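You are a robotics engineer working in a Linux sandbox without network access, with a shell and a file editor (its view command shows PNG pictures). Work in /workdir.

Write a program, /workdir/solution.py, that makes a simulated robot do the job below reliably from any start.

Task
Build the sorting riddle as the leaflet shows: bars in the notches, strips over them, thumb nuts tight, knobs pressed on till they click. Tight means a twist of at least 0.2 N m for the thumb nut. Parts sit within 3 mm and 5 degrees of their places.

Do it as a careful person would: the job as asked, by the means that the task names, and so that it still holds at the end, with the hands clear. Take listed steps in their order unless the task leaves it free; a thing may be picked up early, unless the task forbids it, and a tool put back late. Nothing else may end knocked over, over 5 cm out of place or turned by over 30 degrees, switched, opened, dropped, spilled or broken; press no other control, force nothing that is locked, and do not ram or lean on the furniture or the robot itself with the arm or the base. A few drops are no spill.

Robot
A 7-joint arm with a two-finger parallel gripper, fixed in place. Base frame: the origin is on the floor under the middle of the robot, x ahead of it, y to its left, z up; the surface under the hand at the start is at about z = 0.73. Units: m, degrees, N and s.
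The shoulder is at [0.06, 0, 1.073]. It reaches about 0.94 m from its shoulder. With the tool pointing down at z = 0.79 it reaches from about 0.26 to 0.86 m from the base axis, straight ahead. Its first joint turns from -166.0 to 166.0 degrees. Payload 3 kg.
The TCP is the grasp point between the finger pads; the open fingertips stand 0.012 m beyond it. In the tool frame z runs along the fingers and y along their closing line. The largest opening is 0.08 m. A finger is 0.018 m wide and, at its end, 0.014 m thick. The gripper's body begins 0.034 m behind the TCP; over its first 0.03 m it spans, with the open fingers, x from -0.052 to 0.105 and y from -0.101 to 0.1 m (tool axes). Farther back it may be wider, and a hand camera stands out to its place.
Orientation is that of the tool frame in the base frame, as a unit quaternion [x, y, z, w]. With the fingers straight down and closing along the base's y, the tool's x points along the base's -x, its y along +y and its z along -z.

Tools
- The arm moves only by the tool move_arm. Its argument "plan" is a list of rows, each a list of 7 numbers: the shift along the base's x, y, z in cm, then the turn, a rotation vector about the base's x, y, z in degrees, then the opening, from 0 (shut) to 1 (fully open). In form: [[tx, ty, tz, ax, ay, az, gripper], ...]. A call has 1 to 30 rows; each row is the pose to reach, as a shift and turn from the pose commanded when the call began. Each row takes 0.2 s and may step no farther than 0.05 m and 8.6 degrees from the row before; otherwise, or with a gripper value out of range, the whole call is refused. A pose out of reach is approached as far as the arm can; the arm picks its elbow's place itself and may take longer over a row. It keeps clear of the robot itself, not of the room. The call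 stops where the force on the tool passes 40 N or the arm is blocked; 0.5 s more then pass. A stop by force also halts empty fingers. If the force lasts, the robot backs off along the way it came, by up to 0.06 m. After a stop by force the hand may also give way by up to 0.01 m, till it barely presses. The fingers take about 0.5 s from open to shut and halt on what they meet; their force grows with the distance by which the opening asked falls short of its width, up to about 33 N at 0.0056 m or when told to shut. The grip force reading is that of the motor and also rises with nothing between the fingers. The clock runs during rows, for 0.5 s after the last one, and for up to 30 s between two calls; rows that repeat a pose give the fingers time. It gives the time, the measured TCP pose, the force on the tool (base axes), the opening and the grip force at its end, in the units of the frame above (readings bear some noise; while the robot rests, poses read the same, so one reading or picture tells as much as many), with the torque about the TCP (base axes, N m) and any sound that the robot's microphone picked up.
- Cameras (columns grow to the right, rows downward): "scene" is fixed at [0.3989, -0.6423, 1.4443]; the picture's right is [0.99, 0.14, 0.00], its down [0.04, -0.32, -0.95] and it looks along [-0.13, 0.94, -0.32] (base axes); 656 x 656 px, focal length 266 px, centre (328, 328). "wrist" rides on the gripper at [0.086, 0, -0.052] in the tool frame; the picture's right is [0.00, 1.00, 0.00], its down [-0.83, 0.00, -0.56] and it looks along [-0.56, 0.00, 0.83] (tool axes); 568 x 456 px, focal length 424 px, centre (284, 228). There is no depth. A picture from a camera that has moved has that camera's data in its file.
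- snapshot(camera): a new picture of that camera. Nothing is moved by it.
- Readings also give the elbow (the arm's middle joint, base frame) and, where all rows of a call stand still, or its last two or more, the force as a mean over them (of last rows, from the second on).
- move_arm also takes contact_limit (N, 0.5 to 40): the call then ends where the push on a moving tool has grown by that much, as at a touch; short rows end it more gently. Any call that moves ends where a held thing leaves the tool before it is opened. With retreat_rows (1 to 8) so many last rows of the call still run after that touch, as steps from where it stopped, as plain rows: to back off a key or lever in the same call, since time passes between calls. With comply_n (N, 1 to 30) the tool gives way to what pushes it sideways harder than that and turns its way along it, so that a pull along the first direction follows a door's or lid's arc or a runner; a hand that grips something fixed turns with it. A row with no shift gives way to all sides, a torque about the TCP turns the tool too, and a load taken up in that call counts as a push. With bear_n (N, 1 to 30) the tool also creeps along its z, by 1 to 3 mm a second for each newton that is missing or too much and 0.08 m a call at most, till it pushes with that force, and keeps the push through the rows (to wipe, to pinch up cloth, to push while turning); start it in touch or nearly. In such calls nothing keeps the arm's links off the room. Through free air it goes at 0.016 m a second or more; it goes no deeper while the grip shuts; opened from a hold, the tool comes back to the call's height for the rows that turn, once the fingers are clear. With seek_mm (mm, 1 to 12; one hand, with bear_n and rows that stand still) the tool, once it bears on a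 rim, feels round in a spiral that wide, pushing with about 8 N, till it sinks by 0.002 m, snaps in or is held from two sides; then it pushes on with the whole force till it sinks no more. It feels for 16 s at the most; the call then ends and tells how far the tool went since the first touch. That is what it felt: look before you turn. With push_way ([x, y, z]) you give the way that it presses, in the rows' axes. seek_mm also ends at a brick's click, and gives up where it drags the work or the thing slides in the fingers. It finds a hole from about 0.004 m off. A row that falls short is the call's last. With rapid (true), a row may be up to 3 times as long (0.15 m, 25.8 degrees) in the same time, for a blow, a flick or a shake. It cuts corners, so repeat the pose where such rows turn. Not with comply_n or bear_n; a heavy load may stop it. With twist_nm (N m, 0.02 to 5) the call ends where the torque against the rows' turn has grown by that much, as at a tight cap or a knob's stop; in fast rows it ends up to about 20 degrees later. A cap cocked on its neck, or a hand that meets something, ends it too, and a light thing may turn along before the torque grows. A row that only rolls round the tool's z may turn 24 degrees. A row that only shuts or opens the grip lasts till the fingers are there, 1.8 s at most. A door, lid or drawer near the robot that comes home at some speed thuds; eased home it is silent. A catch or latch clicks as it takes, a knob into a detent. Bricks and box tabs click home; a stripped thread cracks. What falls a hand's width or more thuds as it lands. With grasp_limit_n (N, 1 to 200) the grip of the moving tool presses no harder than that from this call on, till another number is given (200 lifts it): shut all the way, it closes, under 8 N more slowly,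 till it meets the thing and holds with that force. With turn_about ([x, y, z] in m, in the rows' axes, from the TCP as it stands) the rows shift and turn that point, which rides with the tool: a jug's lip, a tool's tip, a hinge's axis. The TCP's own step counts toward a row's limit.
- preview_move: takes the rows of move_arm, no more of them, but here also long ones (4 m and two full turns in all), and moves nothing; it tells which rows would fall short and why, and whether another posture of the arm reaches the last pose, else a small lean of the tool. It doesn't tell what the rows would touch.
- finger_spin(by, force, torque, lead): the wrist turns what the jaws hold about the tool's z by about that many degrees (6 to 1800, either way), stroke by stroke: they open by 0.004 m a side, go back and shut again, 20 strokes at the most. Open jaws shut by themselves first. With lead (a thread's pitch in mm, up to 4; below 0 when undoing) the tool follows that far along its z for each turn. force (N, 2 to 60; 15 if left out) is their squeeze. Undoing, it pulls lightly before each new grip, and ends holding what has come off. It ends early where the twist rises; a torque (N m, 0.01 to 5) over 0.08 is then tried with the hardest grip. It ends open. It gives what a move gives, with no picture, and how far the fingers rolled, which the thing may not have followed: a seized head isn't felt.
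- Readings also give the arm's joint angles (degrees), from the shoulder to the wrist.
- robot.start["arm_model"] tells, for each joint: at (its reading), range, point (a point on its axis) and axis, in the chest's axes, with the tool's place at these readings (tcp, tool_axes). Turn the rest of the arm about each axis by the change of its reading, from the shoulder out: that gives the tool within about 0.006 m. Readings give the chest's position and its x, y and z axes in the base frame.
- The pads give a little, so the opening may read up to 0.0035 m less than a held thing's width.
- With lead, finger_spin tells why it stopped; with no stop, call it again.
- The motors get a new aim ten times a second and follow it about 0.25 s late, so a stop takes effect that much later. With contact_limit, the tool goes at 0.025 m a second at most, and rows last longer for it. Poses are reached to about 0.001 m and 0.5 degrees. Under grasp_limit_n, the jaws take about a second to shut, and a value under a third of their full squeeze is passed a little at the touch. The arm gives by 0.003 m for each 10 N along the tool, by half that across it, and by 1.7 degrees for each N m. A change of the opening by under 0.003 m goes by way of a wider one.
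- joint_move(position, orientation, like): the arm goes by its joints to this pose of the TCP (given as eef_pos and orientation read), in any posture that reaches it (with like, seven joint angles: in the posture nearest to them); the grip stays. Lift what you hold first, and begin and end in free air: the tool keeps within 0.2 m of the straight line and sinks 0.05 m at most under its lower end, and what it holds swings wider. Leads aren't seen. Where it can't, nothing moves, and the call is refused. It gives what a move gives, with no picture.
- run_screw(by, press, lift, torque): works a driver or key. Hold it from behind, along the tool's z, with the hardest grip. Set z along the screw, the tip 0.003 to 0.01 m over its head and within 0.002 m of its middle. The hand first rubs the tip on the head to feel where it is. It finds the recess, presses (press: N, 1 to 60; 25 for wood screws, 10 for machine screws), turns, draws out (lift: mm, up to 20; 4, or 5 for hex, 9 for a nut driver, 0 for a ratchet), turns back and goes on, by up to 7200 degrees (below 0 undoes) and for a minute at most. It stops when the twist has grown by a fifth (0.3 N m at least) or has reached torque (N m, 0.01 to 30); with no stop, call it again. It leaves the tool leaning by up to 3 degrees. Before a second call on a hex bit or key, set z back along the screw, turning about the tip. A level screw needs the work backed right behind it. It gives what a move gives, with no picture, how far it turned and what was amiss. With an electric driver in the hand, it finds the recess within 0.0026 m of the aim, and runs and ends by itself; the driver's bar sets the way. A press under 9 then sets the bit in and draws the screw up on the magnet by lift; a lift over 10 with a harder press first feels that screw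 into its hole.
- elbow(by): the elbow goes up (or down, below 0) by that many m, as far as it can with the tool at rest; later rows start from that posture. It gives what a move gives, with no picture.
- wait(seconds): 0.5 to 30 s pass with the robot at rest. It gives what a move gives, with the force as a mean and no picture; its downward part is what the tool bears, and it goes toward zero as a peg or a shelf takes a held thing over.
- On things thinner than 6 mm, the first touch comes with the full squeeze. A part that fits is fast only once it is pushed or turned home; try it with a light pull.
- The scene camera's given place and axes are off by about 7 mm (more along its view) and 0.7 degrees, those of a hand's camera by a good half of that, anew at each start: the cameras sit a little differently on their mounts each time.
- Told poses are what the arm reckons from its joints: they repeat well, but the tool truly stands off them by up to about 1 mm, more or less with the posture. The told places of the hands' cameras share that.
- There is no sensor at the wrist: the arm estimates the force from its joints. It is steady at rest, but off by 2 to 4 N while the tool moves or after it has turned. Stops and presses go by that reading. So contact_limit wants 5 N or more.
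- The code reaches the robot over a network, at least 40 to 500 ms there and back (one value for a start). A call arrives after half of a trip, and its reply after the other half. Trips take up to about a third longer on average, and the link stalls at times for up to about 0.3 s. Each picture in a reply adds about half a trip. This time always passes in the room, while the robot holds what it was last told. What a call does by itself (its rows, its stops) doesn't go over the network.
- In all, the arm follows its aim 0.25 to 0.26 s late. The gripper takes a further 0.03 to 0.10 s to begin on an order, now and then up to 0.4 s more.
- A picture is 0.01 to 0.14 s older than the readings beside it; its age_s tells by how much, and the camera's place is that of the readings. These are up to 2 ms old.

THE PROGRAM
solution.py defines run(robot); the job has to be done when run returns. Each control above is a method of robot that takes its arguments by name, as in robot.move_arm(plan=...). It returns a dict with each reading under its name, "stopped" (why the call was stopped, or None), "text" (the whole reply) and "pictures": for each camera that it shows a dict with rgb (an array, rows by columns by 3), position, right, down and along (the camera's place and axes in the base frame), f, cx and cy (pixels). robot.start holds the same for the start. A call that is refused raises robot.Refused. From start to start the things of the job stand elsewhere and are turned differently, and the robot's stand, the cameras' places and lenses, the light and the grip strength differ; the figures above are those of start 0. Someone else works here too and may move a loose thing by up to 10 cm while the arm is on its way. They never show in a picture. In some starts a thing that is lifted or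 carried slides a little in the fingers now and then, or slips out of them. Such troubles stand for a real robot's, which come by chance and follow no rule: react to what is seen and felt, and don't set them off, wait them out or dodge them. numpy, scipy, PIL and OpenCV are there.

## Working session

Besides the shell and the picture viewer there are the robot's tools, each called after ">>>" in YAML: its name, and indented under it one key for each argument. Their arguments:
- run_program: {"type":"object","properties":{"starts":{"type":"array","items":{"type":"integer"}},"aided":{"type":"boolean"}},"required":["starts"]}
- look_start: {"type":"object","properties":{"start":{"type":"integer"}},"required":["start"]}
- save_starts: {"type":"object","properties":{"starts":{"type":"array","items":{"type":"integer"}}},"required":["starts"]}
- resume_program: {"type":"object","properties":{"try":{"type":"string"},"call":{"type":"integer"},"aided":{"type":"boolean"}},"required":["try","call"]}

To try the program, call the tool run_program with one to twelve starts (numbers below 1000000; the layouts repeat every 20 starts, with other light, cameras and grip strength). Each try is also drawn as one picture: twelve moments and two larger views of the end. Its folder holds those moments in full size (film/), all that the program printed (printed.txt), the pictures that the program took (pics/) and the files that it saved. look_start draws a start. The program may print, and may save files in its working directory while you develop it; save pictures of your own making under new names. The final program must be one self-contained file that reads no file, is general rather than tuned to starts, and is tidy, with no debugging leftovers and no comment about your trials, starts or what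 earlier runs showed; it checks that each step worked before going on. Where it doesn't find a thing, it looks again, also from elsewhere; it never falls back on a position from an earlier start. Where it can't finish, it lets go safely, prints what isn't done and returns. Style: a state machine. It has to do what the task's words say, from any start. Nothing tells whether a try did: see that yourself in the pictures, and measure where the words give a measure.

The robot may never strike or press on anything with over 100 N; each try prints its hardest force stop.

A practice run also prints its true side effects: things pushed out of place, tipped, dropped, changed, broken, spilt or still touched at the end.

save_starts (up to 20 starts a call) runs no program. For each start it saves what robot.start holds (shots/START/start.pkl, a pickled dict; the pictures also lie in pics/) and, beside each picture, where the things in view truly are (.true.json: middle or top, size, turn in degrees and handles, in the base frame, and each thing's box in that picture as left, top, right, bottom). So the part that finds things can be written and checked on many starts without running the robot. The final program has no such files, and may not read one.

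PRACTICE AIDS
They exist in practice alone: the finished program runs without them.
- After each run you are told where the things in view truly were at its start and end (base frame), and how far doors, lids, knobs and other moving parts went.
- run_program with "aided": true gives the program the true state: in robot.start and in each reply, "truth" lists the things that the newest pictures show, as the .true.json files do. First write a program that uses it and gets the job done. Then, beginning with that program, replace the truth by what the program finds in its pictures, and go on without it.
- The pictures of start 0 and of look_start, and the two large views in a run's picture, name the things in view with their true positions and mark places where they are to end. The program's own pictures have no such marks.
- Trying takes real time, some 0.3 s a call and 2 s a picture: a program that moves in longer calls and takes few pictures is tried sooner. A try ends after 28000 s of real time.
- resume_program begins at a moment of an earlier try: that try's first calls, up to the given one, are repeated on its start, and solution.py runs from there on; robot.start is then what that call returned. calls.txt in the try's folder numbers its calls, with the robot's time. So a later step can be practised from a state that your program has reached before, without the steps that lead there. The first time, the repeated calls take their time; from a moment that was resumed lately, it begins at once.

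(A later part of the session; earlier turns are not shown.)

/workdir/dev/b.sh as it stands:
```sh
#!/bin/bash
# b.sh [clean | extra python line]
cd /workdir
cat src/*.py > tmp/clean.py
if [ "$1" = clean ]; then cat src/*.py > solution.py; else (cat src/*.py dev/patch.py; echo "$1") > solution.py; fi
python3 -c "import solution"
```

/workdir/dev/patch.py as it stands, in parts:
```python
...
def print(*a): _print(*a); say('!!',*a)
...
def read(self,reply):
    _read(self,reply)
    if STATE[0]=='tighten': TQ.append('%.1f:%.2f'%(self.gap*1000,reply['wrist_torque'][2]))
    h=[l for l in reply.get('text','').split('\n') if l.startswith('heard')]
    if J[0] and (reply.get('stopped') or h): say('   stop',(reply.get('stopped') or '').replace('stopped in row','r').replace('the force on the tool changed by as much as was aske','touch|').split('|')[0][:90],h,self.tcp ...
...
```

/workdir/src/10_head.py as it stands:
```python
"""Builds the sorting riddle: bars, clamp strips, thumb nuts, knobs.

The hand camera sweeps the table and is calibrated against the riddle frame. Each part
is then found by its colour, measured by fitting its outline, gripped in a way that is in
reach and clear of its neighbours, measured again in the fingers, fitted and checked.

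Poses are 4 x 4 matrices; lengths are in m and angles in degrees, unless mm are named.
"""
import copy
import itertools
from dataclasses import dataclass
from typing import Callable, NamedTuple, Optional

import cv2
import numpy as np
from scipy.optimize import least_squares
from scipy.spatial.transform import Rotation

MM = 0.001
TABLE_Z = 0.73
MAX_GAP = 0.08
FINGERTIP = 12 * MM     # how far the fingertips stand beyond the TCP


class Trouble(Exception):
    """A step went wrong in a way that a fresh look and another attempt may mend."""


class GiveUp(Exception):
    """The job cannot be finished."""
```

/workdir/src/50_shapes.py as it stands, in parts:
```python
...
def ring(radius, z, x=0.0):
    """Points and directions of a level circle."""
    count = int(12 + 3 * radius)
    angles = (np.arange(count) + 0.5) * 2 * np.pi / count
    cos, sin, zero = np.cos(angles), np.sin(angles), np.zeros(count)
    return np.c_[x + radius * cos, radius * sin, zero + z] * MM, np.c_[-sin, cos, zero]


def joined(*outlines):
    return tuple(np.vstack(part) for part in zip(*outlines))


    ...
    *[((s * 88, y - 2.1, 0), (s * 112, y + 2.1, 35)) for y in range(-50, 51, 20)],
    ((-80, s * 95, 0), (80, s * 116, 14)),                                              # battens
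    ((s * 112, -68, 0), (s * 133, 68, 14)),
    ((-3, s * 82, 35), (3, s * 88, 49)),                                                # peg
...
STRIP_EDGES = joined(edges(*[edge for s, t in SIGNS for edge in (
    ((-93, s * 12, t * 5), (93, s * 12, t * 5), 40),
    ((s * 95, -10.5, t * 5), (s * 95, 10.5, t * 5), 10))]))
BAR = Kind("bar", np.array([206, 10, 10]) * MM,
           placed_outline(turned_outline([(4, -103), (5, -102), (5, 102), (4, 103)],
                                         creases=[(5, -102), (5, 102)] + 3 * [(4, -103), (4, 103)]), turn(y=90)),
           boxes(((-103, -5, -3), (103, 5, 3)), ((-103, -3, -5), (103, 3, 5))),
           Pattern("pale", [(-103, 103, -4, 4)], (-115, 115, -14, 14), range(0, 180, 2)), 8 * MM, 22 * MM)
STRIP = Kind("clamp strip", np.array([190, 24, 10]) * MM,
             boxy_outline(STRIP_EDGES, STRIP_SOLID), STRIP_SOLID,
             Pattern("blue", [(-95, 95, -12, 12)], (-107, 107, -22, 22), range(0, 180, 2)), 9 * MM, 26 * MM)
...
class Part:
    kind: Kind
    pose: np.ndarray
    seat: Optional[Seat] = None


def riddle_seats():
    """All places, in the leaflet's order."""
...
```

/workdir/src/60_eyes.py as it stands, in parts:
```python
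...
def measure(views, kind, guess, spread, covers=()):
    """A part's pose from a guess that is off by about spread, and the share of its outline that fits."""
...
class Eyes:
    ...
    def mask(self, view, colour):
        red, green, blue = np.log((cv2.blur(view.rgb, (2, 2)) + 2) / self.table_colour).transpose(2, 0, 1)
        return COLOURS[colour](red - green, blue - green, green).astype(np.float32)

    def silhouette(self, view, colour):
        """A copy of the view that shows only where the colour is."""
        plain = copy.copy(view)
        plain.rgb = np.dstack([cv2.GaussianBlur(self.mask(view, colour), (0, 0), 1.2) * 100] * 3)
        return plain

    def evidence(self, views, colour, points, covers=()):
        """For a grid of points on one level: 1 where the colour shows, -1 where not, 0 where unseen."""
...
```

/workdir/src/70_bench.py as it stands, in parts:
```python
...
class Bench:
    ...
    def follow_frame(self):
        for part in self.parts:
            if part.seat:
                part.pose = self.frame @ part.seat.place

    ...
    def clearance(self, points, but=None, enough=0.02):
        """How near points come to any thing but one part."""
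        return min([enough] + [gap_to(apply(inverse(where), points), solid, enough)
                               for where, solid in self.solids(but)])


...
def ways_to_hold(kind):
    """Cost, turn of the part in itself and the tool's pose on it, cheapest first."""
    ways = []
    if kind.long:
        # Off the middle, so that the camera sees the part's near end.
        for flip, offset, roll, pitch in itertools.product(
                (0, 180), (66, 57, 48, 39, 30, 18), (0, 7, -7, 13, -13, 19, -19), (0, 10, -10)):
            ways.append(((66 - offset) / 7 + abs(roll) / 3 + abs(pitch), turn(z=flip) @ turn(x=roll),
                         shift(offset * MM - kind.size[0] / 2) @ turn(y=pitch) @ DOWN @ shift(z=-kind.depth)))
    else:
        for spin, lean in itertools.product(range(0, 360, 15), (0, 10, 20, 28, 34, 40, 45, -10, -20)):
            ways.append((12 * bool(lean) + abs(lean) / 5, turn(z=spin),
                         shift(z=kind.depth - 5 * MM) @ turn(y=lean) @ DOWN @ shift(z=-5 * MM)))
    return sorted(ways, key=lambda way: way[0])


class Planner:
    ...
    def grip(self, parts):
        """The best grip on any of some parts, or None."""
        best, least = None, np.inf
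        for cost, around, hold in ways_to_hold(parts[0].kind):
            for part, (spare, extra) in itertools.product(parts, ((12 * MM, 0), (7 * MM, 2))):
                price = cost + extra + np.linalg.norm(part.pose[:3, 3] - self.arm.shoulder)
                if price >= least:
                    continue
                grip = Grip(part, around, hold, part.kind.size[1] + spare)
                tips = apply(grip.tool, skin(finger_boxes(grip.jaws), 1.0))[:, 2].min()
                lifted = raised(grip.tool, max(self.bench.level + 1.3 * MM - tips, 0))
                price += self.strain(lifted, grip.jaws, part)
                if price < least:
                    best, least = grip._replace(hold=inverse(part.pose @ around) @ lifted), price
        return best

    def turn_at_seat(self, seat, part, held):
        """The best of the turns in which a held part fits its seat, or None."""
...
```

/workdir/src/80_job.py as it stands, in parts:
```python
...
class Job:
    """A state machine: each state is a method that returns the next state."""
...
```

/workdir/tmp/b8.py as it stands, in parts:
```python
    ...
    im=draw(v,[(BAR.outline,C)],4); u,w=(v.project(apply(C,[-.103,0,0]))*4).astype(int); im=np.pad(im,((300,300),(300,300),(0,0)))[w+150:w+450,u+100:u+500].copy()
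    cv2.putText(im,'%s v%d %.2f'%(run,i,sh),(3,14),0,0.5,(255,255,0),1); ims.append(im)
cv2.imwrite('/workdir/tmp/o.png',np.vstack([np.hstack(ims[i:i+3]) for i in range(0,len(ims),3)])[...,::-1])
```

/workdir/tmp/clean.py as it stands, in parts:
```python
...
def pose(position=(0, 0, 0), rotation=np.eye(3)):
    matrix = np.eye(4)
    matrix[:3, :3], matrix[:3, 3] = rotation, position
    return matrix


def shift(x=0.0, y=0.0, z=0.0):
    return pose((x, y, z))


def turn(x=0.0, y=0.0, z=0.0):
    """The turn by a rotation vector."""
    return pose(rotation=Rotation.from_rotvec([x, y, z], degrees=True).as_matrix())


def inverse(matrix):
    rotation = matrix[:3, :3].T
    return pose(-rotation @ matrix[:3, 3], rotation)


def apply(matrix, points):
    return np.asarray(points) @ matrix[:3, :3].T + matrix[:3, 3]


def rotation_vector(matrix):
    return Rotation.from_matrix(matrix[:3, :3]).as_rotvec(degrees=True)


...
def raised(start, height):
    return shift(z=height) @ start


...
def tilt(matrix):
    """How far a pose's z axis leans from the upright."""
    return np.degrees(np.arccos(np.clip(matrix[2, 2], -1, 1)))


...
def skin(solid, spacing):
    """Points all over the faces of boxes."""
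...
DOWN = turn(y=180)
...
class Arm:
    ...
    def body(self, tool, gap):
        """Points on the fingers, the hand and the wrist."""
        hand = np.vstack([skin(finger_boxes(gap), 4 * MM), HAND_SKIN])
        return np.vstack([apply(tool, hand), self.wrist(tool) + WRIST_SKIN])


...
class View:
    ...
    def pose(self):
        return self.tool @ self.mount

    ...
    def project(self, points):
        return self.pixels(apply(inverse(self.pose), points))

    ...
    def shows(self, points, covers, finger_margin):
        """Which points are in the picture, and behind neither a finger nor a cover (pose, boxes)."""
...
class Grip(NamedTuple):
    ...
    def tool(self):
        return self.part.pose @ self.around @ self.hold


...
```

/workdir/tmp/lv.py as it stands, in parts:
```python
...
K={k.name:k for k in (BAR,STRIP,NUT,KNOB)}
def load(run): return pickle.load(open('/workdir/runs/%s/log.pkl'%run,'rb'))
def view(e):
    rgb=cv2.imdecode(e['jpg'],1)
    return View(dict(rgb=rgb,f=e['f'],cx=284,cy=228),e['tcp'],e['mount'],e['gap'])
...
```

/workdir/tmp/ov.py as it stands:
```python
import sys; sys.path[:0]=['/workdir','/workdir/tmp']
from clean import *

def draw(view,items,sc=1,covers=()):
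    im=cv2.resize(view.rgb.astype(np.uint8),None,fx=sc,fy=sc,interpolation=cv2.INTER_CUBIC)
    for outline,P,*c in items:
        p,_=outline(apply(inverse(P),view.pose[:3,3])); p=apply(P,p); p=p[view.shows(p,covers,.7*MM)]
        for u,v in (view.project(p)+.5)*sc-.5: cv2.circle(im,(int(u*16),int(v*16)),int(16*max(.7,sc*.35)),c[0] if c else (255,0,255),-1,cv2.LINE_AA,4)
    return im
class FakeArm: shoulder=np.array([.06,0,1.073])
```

```bash
cd /workdir && ls shots/3 shots/3/pics; python3 - <<'E'
import json,glob,collections
for s in range(20):
    names=collections.Counter()
    best={}
    for f in glob.glob(f'shots/{s}/pics/*.true.json'):
        d=json.load(open(f))
        c=collections.Counter(t['name'] for t in (d if isinstance(d,list) else d['things']))
        for k,v in c.items(): best[k]=max(best.get(k,0),v)
    print(s,best)
print(json.dumps(d)[:1500])
E
```

```text
shots/3:
pics
start.pkl

shots/3/pics:
000_scene.json
000_scene.png
000_scene.true.json
000_wrist.json
000_wrist.png
000_wrist.true.json
0 {'aluminium bar': 7, 'clamp strip': 2, 'thumb nut': 4, 'red knob': 2, 'bar rest': 1}
1 {'aluminium bar': 7, 'clamp strip': 2, 'thumb nut': 4, 'red knob': 2, 'riddle frame': 1}
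2 {'aluminium bar': 7, 'clamp strip': 2, 'thumb nut': 4, 'red knob': 2, 'bar rest': 1}
3 {'aluminium bar': 7, 'clamp strip': 2, 'thumb nut': 4, 'red knob': 2, 'bar rest': 1}
4 {'aluminium bar': 7, 'clamp strip': 2, 'thumb nut': 4, 'red knob': 2}
5 {'aluminium bar': 7, 'clamp strip': 2, 'thumb nut': 4, 'red knob': 2, 'riddle frame': 1}
6 {'aluminium bar': 7, 'clamp strip': 2, 'thumb nut': 4, 'red knob': 2, 'bar rest': 1}
7 {'aluminium bar': 7, 'clamp strip': 2, 'thumb nut': 4, 'red knob': 2, 'riddle frame': 1}
8 {'aluminium bar': 7, 'clamp strip': 2, 'thumb nut': 4, 'red knob': 2, 'bar rest': 1}
9 {'aluminium bar': 7, 'clamp strip': 2, 'thumb nut': 4, 'red knob': 2, 'riddle frame': 1}
10 {'aluminium bar': 7, 'clamp strip': 2, 'thumb nut': 4, 'red knob': 2}
11 {'aluminium bar': 7, 'clamp strip': 2, 'thumb nut': 4, 'red knob': 2, 'bar rest': 1}
12 {'aluminium bar': 7, 'clamp strip': 2, 'thumb nut': 4, 'red knob': 2, 'bar rest': 1}
13 {'aluminium bar': 7, 'clamp strip': 2, 'thumb nut': 4, 'red knob': 2}
14 {'aluminium bar': 7, 'clamp strip': 2, 'thumb nut': 4, 'red knob': 2, 'bar rest': 1}
15 {'aluminium bar': 7, 'clamp strip': 2, 'thumb nut': 4, 'red knob': 2, 'riddle frame': 1}
16 {'aluminium bar': 7, 'clamp strip': 2, 'thumb nut': 4, 'red knob': 2, 'bar rest': 1}
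17 {'aluminium bar': 7, 'clamp strip': 2, 'thumb nut': 4, 'red knob': 2, 'riddle frame': 1}
18 {'aluminium bar': 7, 'clamp strip': 2, 'thumb nut': 4, 'red knob': 2, 'bar rest': 1}
19 {'aluminium bar': 7, 'clamp strip': 2, 'thumb nut': 4, 'red knob': 2}
{"time_s": 0.0, "things": [{"name": "aluminium bar", "centre": [0.227, 0.452, 0.753], "size": [0.01, 0.01, 0.206], "yaw": 0.0, "tilt": 90, "foot_top_z": [0.748, 0.758], "box": [325, 374, 338, 469]}, {"name": "aluminium bar", "centre": [0.239, 0.484, 0.753], "size": [0.01, 0.01, 0.206], "yaw": 0.0, "tilt": 90, "foot_top_z": [0.748, 0.758], "box": [307, 372, 324, 467]}, {"name": "aluminium bar", "centre": [0.25, 0.516, 0.753], "size": [0.01, 0.01, 0.206], "yaw": 0.0, "tilt": 90, "foot_top_z": [0.748, 0.758], "box": [290, 371, 311, 465]}, {"name": "aluminium bar", "centre": [0.262, 0.548, 0.753], "size": [0.01, 0.01, 0.206], "yaw": 0.0, "tilt": 90, "foot_top_z": [0.748, 0.758], "box": [273, 370, 298, 462]}, {"name": "aluminium bar", "centre": [0.274, 0.58, 0.753], "size": [0.01, 0.01, 0.206], "yaw": 0.0, "tilt": 90, "foot_top_z": [0.748, 0.758], "box": [257, 369, 285, 460]}, {"name": "aluminium bar", "centre": [0.286, 0.612, 0.753], "size": [0.01, 0.01, 0.206], "yaw": 0.0, "tilt": 90, "foot_top_z": [0.748, 0.758], "box": [240, 367, 271, 458]}, {"name": "aluminium bar", "centre": [0.297, 0.644, 0.753], "size": [0.01, 0.01, 0.206], "yaw": 0.0, "tilt": 90, "foot_top_z": [0.748, 0.758], "box": [224, 366, 258, 456]}, {"name": "clamp strip", "centre": [0.829, 0.036, 0.735], "size": [0.19, 0.024, 0.01], "yaw": 25.0, "tilt": 0, "foot_top_z": [0.73, 0.74], "box": [374, 239, 414, 262]}, {"name": "clamp strip", "centre": [0.802, 0.324, 0.735], "size": [0.19, 0.024, 0.01], "yaw": 157.0, "ti
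```

```bash
cd /workdir && python3 tmp/lv.py tmp/o.png 022_start7:36,37,39,42 022_start5:24,7 cols=3 ov=1
```

```text
(no output)
```

View /workdir/tmp/o.png

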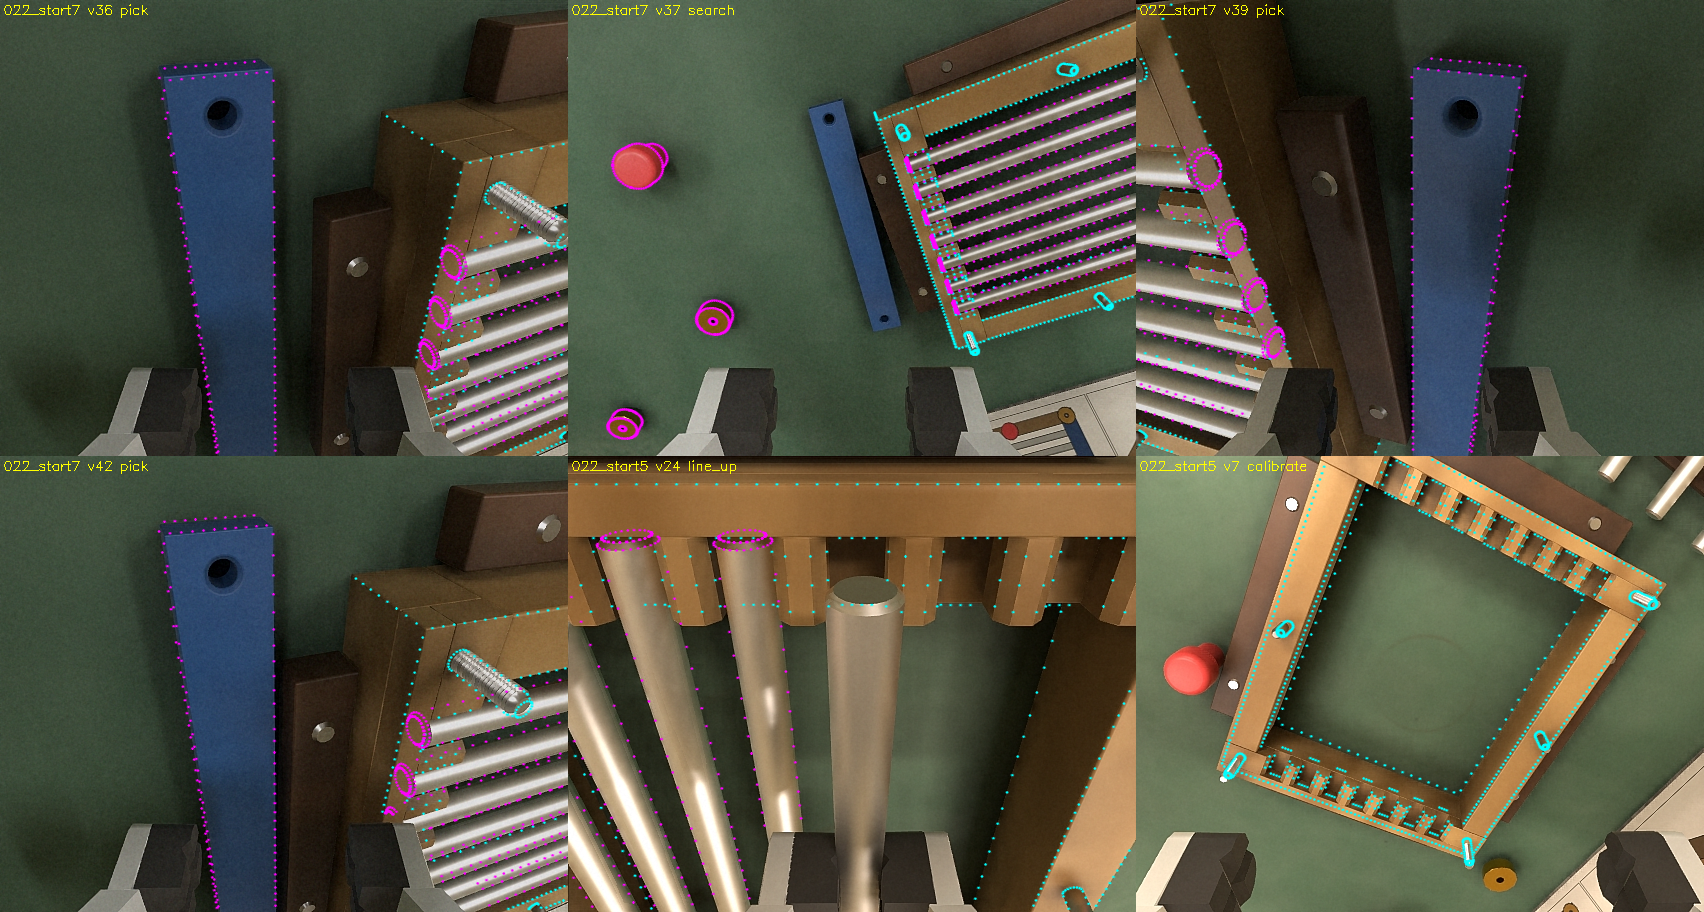

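```bash
cd /workdir && cat > tmp/c1.py <<'E'
from lv import *
import glob,sys
np.set_printoptions(precision=1,suppress=True)
pat=sys.argv[1]
for run in sorted(glob.glob('/workdir/runs/'+pat)):
    run=run.split('/')[-1]
    try: L=load(run)
    except Exception: continue
    for i,e in enumerate(L):
        if e['state'] in('line_up','park') and e['held'] is not None:
            k=[K[n] for n in K if e['seat'].startswith(n)][0]
            v=view(e); P=e['tcp']@e['held']
            turns=(0,.3,.5) if k.long else (.3,.3,0)
            C,sh=measure([v],k,P,(1+k.long,.8,.3,*turns))
            if sh>.9: continue
            piv=shift(*(inverse(P)@e['tcp'])[:3,3]*[1,0,0]); R=[]
            for pitch in range(-9,10,3):
              for dz in (0,-3,-6):
                G=P@piv@shift(z=dz*MM)@turn(y=pitch)@inverse(piv)
                C2,sh2=measure([v],k,G,(2,.8,2,turns[0],2,turns[2])); d=inverse(P@piv)@C2@piv; R.append((sh2,pitch,dz,d[:3,3]*1000,rotation_vector(d)))
            R.sort(key=lambda r:-r[0])
            print(run,i,k.name,'%.2f'%sh,(inverse(P)@C)[:3,3]*1000,' | '.join('%.2f %s %s'%(r[0],r[3],r[4]) for r in R[:2]),flush=True)
E
cd tmp && time python3 c1.py '02[12]_*'
```

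```text
021_start1 12 bar 0.87 [-0.2  0.1 -0.1] 0.90 [-0.1  0.3 -1.1] [-0.   0.4 -0.3] | 0.90 [-0.1  0.3 -1.1] [-0.   0.5 -0.3]
021_start16 15 bar 0.85 [-0.2 -0.4  0.2] 0.88 [-0.1 -0.1 -1. ] [-0.   1.4 -0.4] | 0.86 [ 0.1  0.  -1.2] [ 0.   1.1 -0.3]
021_start16 18 bar 0.87 [ 0.1 -0.4  0.3] 0.93 [-0.  -0.9 -2.8] [-0.   3.1 -0.3] | 0.88 [-0.1 -0.5  0. ] [-0.   1.2  0. ]
021_start16 30 bar 0.89 [-0.2 -0.5  0.3] 0.92 [-0.4 -0.5  1.3] [0.  0.1 0.1] | 0.90 [-0.4 -0.5  1.8] [ 0.  -0.3  0.1]
021_start16 35 clamp strip 0.82 [-0.1 -0.4  0.1] 0.84 [-0.1 -0.4  0.2] [-0.  -0.   0.1] | 0.84 [-0.1 -0.4  0.2] [-0.   0.   0.1]
021_start16 44 thumb nut 0.82 [ 0.3 -0.4 -0.5] 1.00 [ 3.5 -0.4 -2. ] [-0.1 -4.1 -0. ] | 0.99 [ 3.9 -0.4 -2.2] [-0.1 -3.9 -0. ]
021_start16 47 thumb nut 0.84 [ 0.2 -0.5 -0.4] 1.00 [ 4.  -0.5 -2.1] [ 0.  -5.2  0. ] | 1.00 [ 4.5 -0.5 -2.5] [ 0. -5.  0.]
021_start16 50 thumb nut 0.83 [ 0.1 -0.4 -0.5] 0.99 [ 1.7 -0.5 -1.4] [-0.   0.2  0. ] | 0.99 [ 1.9 -0.5 -1.5] [-0.  -0.2 -0. ]
021_start16 51 thumb nut 0.80 [ 0.6 -0.1 -0.4] 0.98 [ 2.1 -0.1 -1.3] [-0. -0.  0.] | 0.98 [ 2.3 -0.1 -1.3] [-0.  -0.3  0. ]
021_start16 56 thumb nut 0.84 [ 0.3 -0.5 -0.1] 0.97 [ 0.8 -0.4  0.2] [-0.  -6.2 -0. ] | 0.95 [ 0.6 -0.4  0.6] [-0.  -6.1 -0. ]
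021_start16 58 thumb nut 0.89 [ 0.1 -0.5 -0.4] 0.99 [ 1.1 -0.5 -1. ] [ 0.   0.3 -0. ] | 0.99 [ 0.8 -0.5 -0.8] [0. 0. 0.]
021_start3 27 bar 0.90 [ 0.  -0.8  0.1] 0.93 [-0.  -0.6  0.6] [-0.   0.3 -0.2] | 0.90 [ 0.1 -0.6 -0.9] [-0.   1.3 -0.2]
021_start3 35 clamp strip 0.87 [ 0.1 -1.1  0.2] 0.87 [ 0.1 -1.2  0.4] [-0.  -0.   0.2] | 0.87 [ 0.1 -1.2  0.3] [0.  0.1 0.2]
021_start3 58 thumb nut 0.87 [-0.3 -1.2 -0.2] 0.98 [ 2.8 -1.  -2.3] [ 0.1 -2.1  0. ] | 0.98 [ 1.7 -1.1 -1.6] [ 0.   0.5 -0. ]
022_start0 53 thumb nut 0.90 [ 0.1  0.5 -0. ] 1.00 [-0.1  0.6  1.6] [-0.  -5.6 -0. ] | 1.00 [0.2 0.5 0.7] [-0.  -4.2 -0. ]
022_start2 33 clamp strip 0.64 [ 0.8 -0.4  0.5] 0.93 [ 0.1  0.  -0.6] [-0.   4.3 -0.2] | 0.91 [ 0.2  0.1 -0.4] [-0.   3.9 -0.2]
022_start2 34 clamp strip 0.77 [ 0. -0. -0.] 0.78 [-0.  -0.  -0.2] [-0.   0.4 -0.1] | 0.78 [-0.  -0.  -0.2] [-0.   0.4 -0.1]
022_start5 24 bar 0.78 [1.9 0.2 0.1] 0.99 [ 0.2  0.1 -2.6] [-0.   5.1 -0.2] | 0.99 [ 0.1  0.2 -0.3] [-0.   3.5 -0.1]
022_start6 21 bar 0.85 [1.  0.2 0.3] 0.99 [-0.2  0.3 -0.3] [-0.   3.7 -0.2] | 0.99 [-0.2  0.3 -0.6] [-0.   3.9 -0.2]
022_start6 33 clamp strip 0.84 [0.3 0.  0.2] 0.86 [ 0.2 -0.1 -0.3] [0.  2.2 0.1] | 0.86 [ 0.2 -0.1 -0.3] [0.  2.2 0.1]
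022_start6 49 thumb nut 0.88 [ 0.3  0.  -0.2] 1.00 [ 2.7  0.1 -1.2] [-0.  -3.7  0. ] | 1.00 [ 3.1  0.1 -1.4] [-0.  -4.1  0. ]
022_start6 54 knob 0.87 [ 0.   0.1 -0. ] 1.00 [-1.1 -0.   1.2] [-0.2 -1.2 -0. ] | 1.00 [-1.5  0.   1.6] [-0.3 -1.3  0. ]
022_start7 33 clamp strip 0.75 [ 0.9 -0.3  0.5] 0.89 [ 0.3  0.2 -0.8] [-0.   4.  -0.1] | 0.89 [ 0.3  0.2 -0.8] [-0.   4.  -0.1]
022_start7 34 clamp strip 0.84 [ 0.  -0.  -0.1] 0.91 [-0.1 -0.2 -0.9] [-0.   1.1 -0.2] | 0.89 [-0.  -0.1 -0.4] [-0.   0.6 -0.1]
real	0m21.301s
user	0m21.255s
sys	0m0.160s
```

```bash
cd /workdir && cat > tmp/c2.py <<'E'
from lv import *
ims=[]
for run,i in (('022_start0',53),('022_start6',49),('022_start5',43),('022_start5',46),('022_start6',54),('022_start5',40)):
    L=load(run); e=L[i]; v=view(e); P=e['tcp']@e['held']; k=[K[n] for n in K if e['seat'].startswith(n)][0]
    C,sh=measure([v],k,P,(1,.8,.3,.3,.3,0))
    im=draw(v,[(k.outline,C)],3)[290*3:456*3,184*3:384*3].copy()
    cv2.putText(im,'%s v%d %.2f'%(run,i,sh),(3,14),0,0.5,(255,255,0),1); ims.append(im)
cv2.imwrite('/workdir/tmp/o.png',np.vstack([np.hstack(ims[i:i+3]) for i in range(0,len(ims),3)])[...,::-1])
E
cd tmp && python3 c2.py
```

```text
(no output)
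```

View /workdir/tmp/o.png

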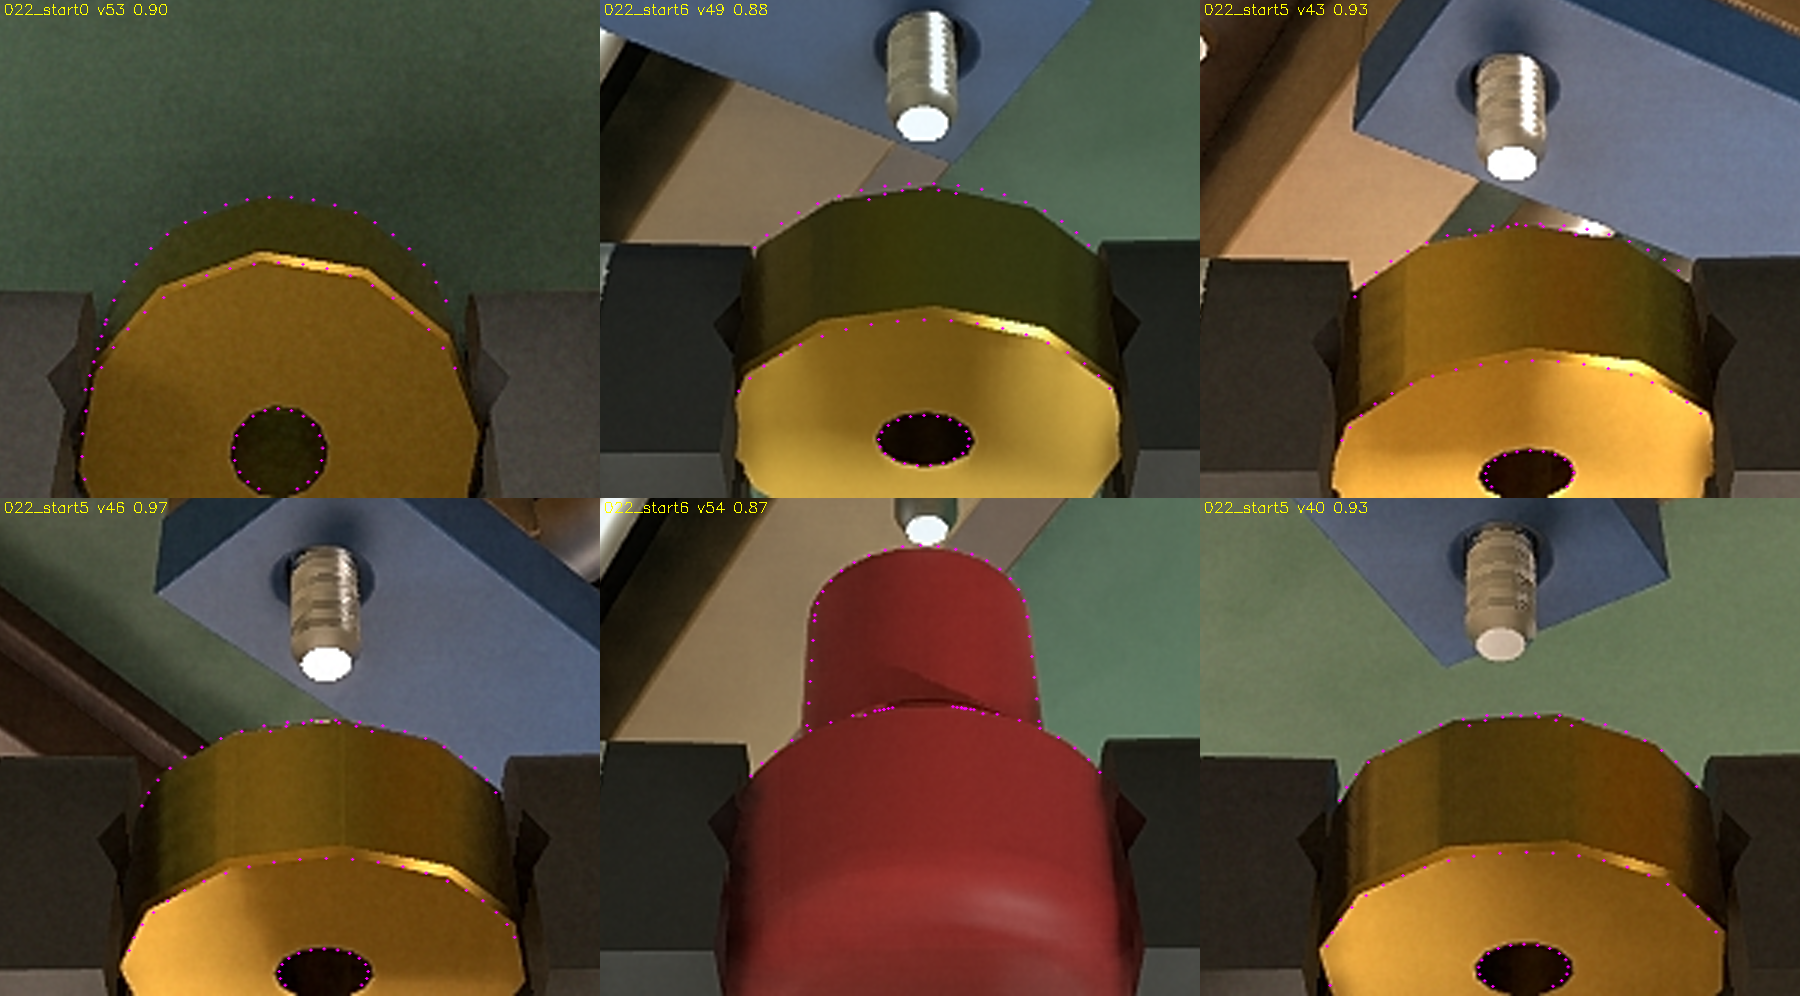

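```bash
cd /workdir && cat > tmp/c3.py <<'E'
from lv import *
np.set_printoptions(precision=1,suppress=True)
ims=[]
for run,i in (('022_start2',33),('022_start7',33),('022_start5',34),('022_start6',33)):
    L=load(run); e=L[i]; v=view(e); P=e['tcp']@e['held']; k=STRIP
    R=[]
    for pitch in range(-9,10,3):
        G=v.tool@shift(z=k.depth)@turn(y=pitch)@shift(z=-k.depth)@e['held']
        C,sh=measure([v],k,G,(2,.8,2,.3,2,.5)); R.append((sh,C))
    sh,C=max(R,key=lambda r:r[0])
    holes=lambda eye: joined(*[ring(r,z,x) for x in (-85,85) for r,z in ((5,5),(3.5,3.5))])
    im=draw(v,[(k.outline,C),(holes,C,(255,255,0))],2)[0:456*2,134*2:434*2].copy()
    print(run,i,sh,(inverse(v.tool)@C)[:3,3]*1000,rotation_vector(DOWN@inverse(v.tool)@C),e['held'][:3,3]*1000)
    cv2.putText(im,'%s v%d %.2f'%(run,i,sh),(3,14),0,0.5,(255,255,0),1); ims.append(im)
cv2.imwrite('/workdir/tmp/o.png',np.hstack(ims[:3])[...,::-1])
E
cd tmp && python3 c3.py
```

```text
022_start2 33 0.9090909090909091 [-28.9  -0.   12.1] [0.2 3.9 0.1] [-28.8   0.    9.7]
022_start7 33 0.8863636363636364 [-30.    0.1  11.3] [-0.2  3.6 -0. ] [-29.8   0.    8.7]
022_start5 34 0.9772727272727273 [-29.    0.2   7.7] [ 0.1 -1.1 -0. ] [-29.1   0.    8.7]
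022_start6 33 0.8636363636363636 [-29.6   0.   10.7] [ 0.   2.4 -0.3] [-29.4   0.    9.3]
```

View /workdir/tmp/o.png

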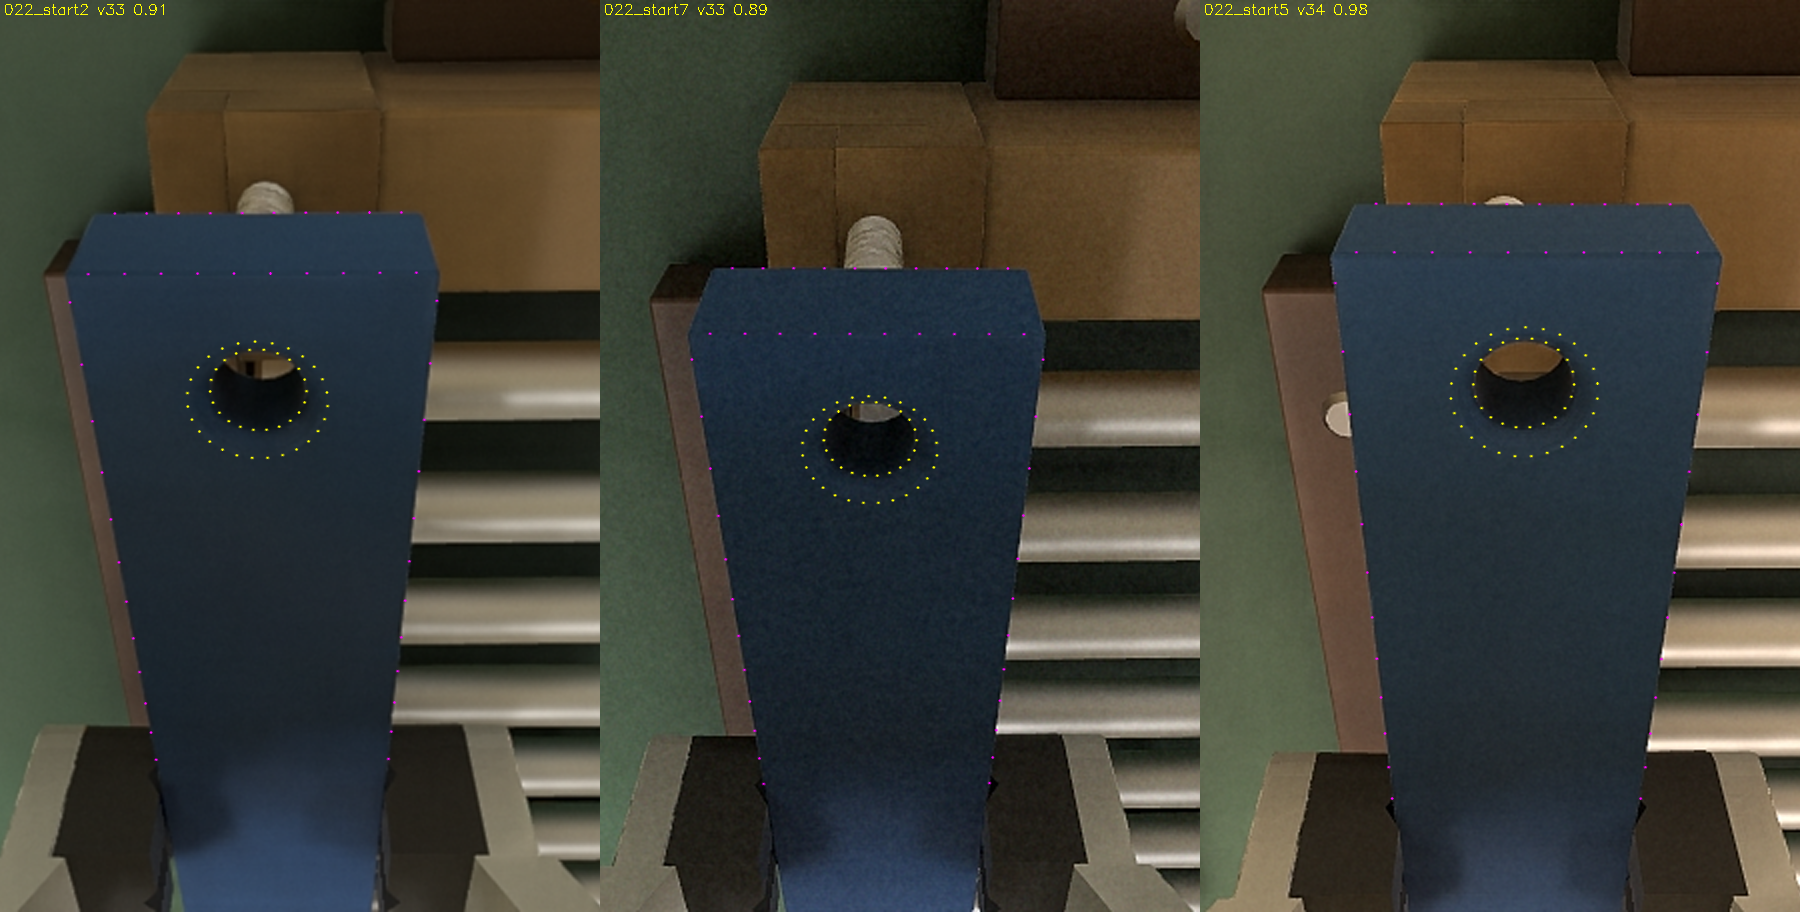

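```bash
cd /workdir && python3 - <<'E'
import json,glob
for s in (7,27):
  for f in glob.glob(f'shots/{s}/pics/000_scene.true.json'):
    for t in json.load(open(f))['things']:
        if 'strip' in t['name'] or 'frame' in t['name']: print(s,t['name'],t['centre'],t['yaw'],t['size'])
E
grep -n "part\|mount" runs/022_start7/trace.txt | head -20; cat tmp/b7.py; ls runs | grep -E "^01[5-7]" | tr '\n' ' '; ls runs/017_start12
```

```text
7 clamp strip [0.66, 0.26, 0.735] 43.0 [0.19, 0.024, 0.01]
7 clamp strip [0.749, 0.256, 0.735] 43.0 [0.19, 0.024, 0.01]
7 riddle frame [0.557, 0.388, 0.757] -45.0 [0.224, 0.19, 0.055]
27 clamp strip [0.66, 0.26, 0.735] 43.0 [0.19, 0.024, 0.01]
27 clamp strip [0.749, 0.256, 0.735] 43.0 [0.19, 0.024, 0.01]
27 riddle frame [0.557, 0.387, 0.757] -45.0 [0.224, 0.19, 0.055]
3:   52    mount [ 2.  -2.7 -1.9] [ 0.   0.4 -0. ] frame [557.7 387.4 730. ] 135.07851049988548
5:   52    part bar [274.6 582.3 752.5]
6:   52    part bar [241.3 575.6 752.5]
7:   52    part bar [308.  589.2 752.5]
8:   52    part bar [341.3 596.1 752.6]
9:   52    part bar [374.7 602.9 752.4]
10:   52    part bar [441.2 617.3 752.5]
11:   52    part bar [408.1 609.6 752.3]
12:   52    part clamp strip [660.4 260.4 734.3]
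13:   52    part clamp strip [749.9 256.8 734.6]
14:   52    part thumb nut [774.1 191.7 737.3]
15:   52    part thumb nut [926.3 149.9 737.5]
16:   52    part thumb nut [442.6 258.8 736.5]
17:   52    part thumb nut [548.3  50.9 737.1]
18:   52    part knob [663.9 110.6 746.6]
19:   52    part knob [876.1 250.7 747. ]
145:  294 !! clamp strip 2: the part is not in the fingers
158:  316 !! clamp strip 2: the part is not in the fingers
173:  338 !! clamp strip 2: the part is not in the fingers
174:  340 !! Gave up: the part is not in the fingers. Not done: clamp strip 2, thumb nut 1, thumb nut 2, thumb nut 3, thumb nut 4, knob 1, knob 2.
from lv import *
import itertools
def wire(solid):
    segs=[]
    for lo,hi in solid*1000:
        for ax in range(3):
            for a,b in itertools.product((0,1),repeat=2):
                p=lo.copy(); o=[i for i in range(3) if i!=ax]; p[o[0]]=(lo,hi)[a][o[0]]; p[o[1]]=(lo,hi)[b][o[1]]; q=p.copy(); q[ax]=hi[ax]
                segs.append((p,q,int((hi[ax]-lo[ax])/3)+2))
    return boxy_outline(edges(*segs),solid)
if __name__=='__main__':
    bat=FRAME_SOLID[[i for i,b in enumerate(FRAME_SOLID) if abs(b[1,2]-.014)<1e-6]]
    L=load('022_start7'); ims=[]
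    for i in (36,9): v=view(L[i]); v.mount=L[20]['mount']; ims.append(draw(v,[(wire(bat),L[max(i,11)]['frame'])],1.1))
    L=load('022_start5'); e=L[24]; im=draw(view(e),[(BAR.outline,e['tcp']@L[25]['held'] if L[25]['held'] is not None else [P for k,P,s,c in e['parts'] if c][0])][:0],5)[450:450+502,500:500+625]; ims.append(im)
    ims.append(draw(view(L[26]),[(wire(REST_SOLID),L[26]['rest'])],1.1))
    L=load('022_start0')
    for i in (0,1,2,3,4,5,6):
        v=view(L[i]); v.mount=L[20]['mount']
        if np.abs(v.project(L[11]['rest'][:3,3])-[284,200]).max()<170: ims.append(draw(v,[(wire(REST_SOLID),L[11]['rest'])],1.1)); break
    ims.append(draw(view(L[11]),[(wire(REST_SOLID),L[11]['rest'])],1.1))
    cv2.imwrite('/workdir/tmp/o.png',np.vstack([np.hstack(ims[i:i+3]) for i in range(0,len(ims),3)])[...,::-1])
015_start1 016_start0 016_start1 016_start2 016_start3 016_start4 016_start5 016_start6 016_start7 016_start8 016_start9 017_start10 017_start11 017_start12 017_start13 017_start14 017_start15 017_start16 017_start17 017_start18 017_start19 calls.txt
film
film.png
log.pkl
pics
printed.txt
solution.py
```

```bash
cd /workdir && python3 - <<'E'
import re
def sub(path, old, new, count=1):
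    s=open(path).read()
    assert s.count(old)>=1, (path, old)
    assert count!=1 or s.count(old)==1, (path, old, s.count(old))
    open(path,'w').write(s.replace(old,new))
sub('src/10_head.py','import copy\n','')
sub('src/60_eyes.py','''    def silhouette(self, view, colour):
        """A copy of the view that shows only where the colour is."""
        plain = copy.copy(view)
        plain.rgb = np.dstack([cv2.GaussianBlur(self.mask(view, colour), (0, 0), 1.2) * 100] * 3)
        return plain

''','''    def colour_share(self, views, kind, where, covers=()):
        """How much of a part at a pose shows in its colour, of all that should show of it."""
        points = apply(where, skin(0.65 * kind.solid if not kind.long else kind.solid * [1, 0.5, 0.5], 4 * MM))
        samples = []
        for view in views:
            columns, rows = view.project(points[view.shows(points, covers, 3 * MM)]).round().astype(int).T
            samples += list(self.mask(view, kind.pattern.colour)[rows, columns])
        return np.mean(samples) if samples else 0.0

''')
sub('src/50_shapes.py','''    seat: Optional[Seat] = None
''','''    seat: Optional[Seat] = None
    rise: float = 0.0   # how far a nut that is on its stud has still to be run down
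    tight: bool = False
''')
sub('src/50_shapes.py','((-93, s * 12, t * 5), (93, s * 12, t * 5), 40)','((-93, s * 12, t * 5), (93, s * 12, t * 5), 60)')
sub('src/50_shapes.py','((-80, s * 95, 0), (80, s * 116, 14)),   ','((-83, s * 95, 0), (83, s * 116, 14)),   ')
sub('src/50_shapes.py','((s * 112, -68, 0), (s * 133, 68, 14))','((s * 112, -70, 0), (s * 133, 70, 14))')
sub('src/70_bench.py','part.pose = self.frame @ part.seat.place','part.pose = raised(self.frame @ part.seat.place, part.rise)')
sub('src/70_bench.py','''        for flip, offset, roll, pitch in itertools.product(
                (0, 180), (66, 57, 48, 39, 30, 18), (0, 7, -7, 13, -13, 19, -19), (0, 10, -10)):
''','''        rolls = (0, 7, -7, 13, -13, 19, -19) if kind is BAR else (0,)
        for flip, offset, roll, pitch in itertools.product(
                (0, 180), (66, 57, 48, 39, 30, 21, 12, 6), rolls, (0, 10, -10)):
''')
sub('src/70_bench.py','((12 * MM, 0), (7 * MM, 2))','((12 * MM, 0), (7 * MM, 2), (4 * MM, 7))')
E
cat > tmp/c4.py <<'E'
# offline planner check on all layouts
from lv import *
import json,glob,time
np.set_printoptions(precision=1,suppress=True)
class R: pass
def setup(s):
    run=glob.glob(f'/workdir/runs/01[67]_start{s}')[0].split('/')[-1]
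    L=load(run); e=L[-1]
    r=R(); r.start=pickle.load(open(f'/workdir/shots/{s}/start.pkl','rb'))
    j=Job(r); b=j.bench; b.frame=e['frame']; b.leaflet=e['leaflet']; b.rest=e['rest']; b.level=.73
    b.parts=[Part(K[k],P) for k,P,_,_ in e['parts']]
    return j
if __name__=='__main__':
  for s in map(int,sys.argv[1:]):
    j=setup(s); b=j.bench; out=[]; t0=time.time()
    for seat in j.seats:
        loose=b.loose(seat.kind)
        if not loose: out.append('NONE'); continue
        g=j.planner.grip(loose)
        if g is None: out.append(seat.name+':NOGRIP'); continue
        c=b.clearance(j.arm.body(g.tool,g.jaws),g.part)
        held=inverse(g.tool)@g.part.pose@g.around
        ar=j.planner.turn_at_seat(seat,g.part,held)
        desc='%s[c%.1f j%.0f t%.0f o%.0f%s]'%(seat.name[0]+seat.name[-1],c*1000,(g.jaws-seat.kind.size[1])*1000,tilt(DOWN@g.tool),(held[0,3]+seat.kind.size[0]/2)*1000 if seat.kind.long else 0,' NOSEAT' if ar is None else '')
        if c<.0035 or tilt(DOWN@g.tool)>1 or ar is None or (seat.kind.long and abs(held[0,3]+seat.kind.size[0]/2-.066)>.001): out.append(desc)
        g.part.seat=seat; b.follow_frame()
    print(s,'%.0fs'%(time.time()-t0),*out,flush=True)
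E
dev/b.sh clean && cd tmp && (python3 c4.py 0 1 2 3 4 5 6 7 8 9 > a.txt 2>&1 & python3 c4.py 10 11 12 13 14 15 16 17 18 19 > b.txt 2>&1; wait; cat a.txt b.txt)
```

```text
Traceback (most recent call last):
  File "/workdir/tmp/c4.py", line 15, in <module>
    j=setup(s); b=j.bench; out=[]; t0=time.time()
  File "/workdir/tmp/c4.py", line 10, in setup
    j=Job(r); b=j.bench; b.frame=e['frame']; b.leaflet=e['leaflet']; b.rest=e['rest']; b.level=.73
                                                       ~^^^^^^^^^^^
KeyError: 'leaflet'
Traceback (most recent call last):
  File "/workdir/tmp/c4.py", line 15, in <module>
    j=setup(s); b=j.bench; out=[]; t0=time.time()
  File "/workdir/tmp/c4.py", line 10, in setup
    j=Job(r); b=j.bench; b.frame=e['frame']; b.leaflet=e['leaflet']; b.rest=e['rest']; b.level=.73
                                                       ~^^^^^^^^^^^
KeyError: 'leaflet'
```

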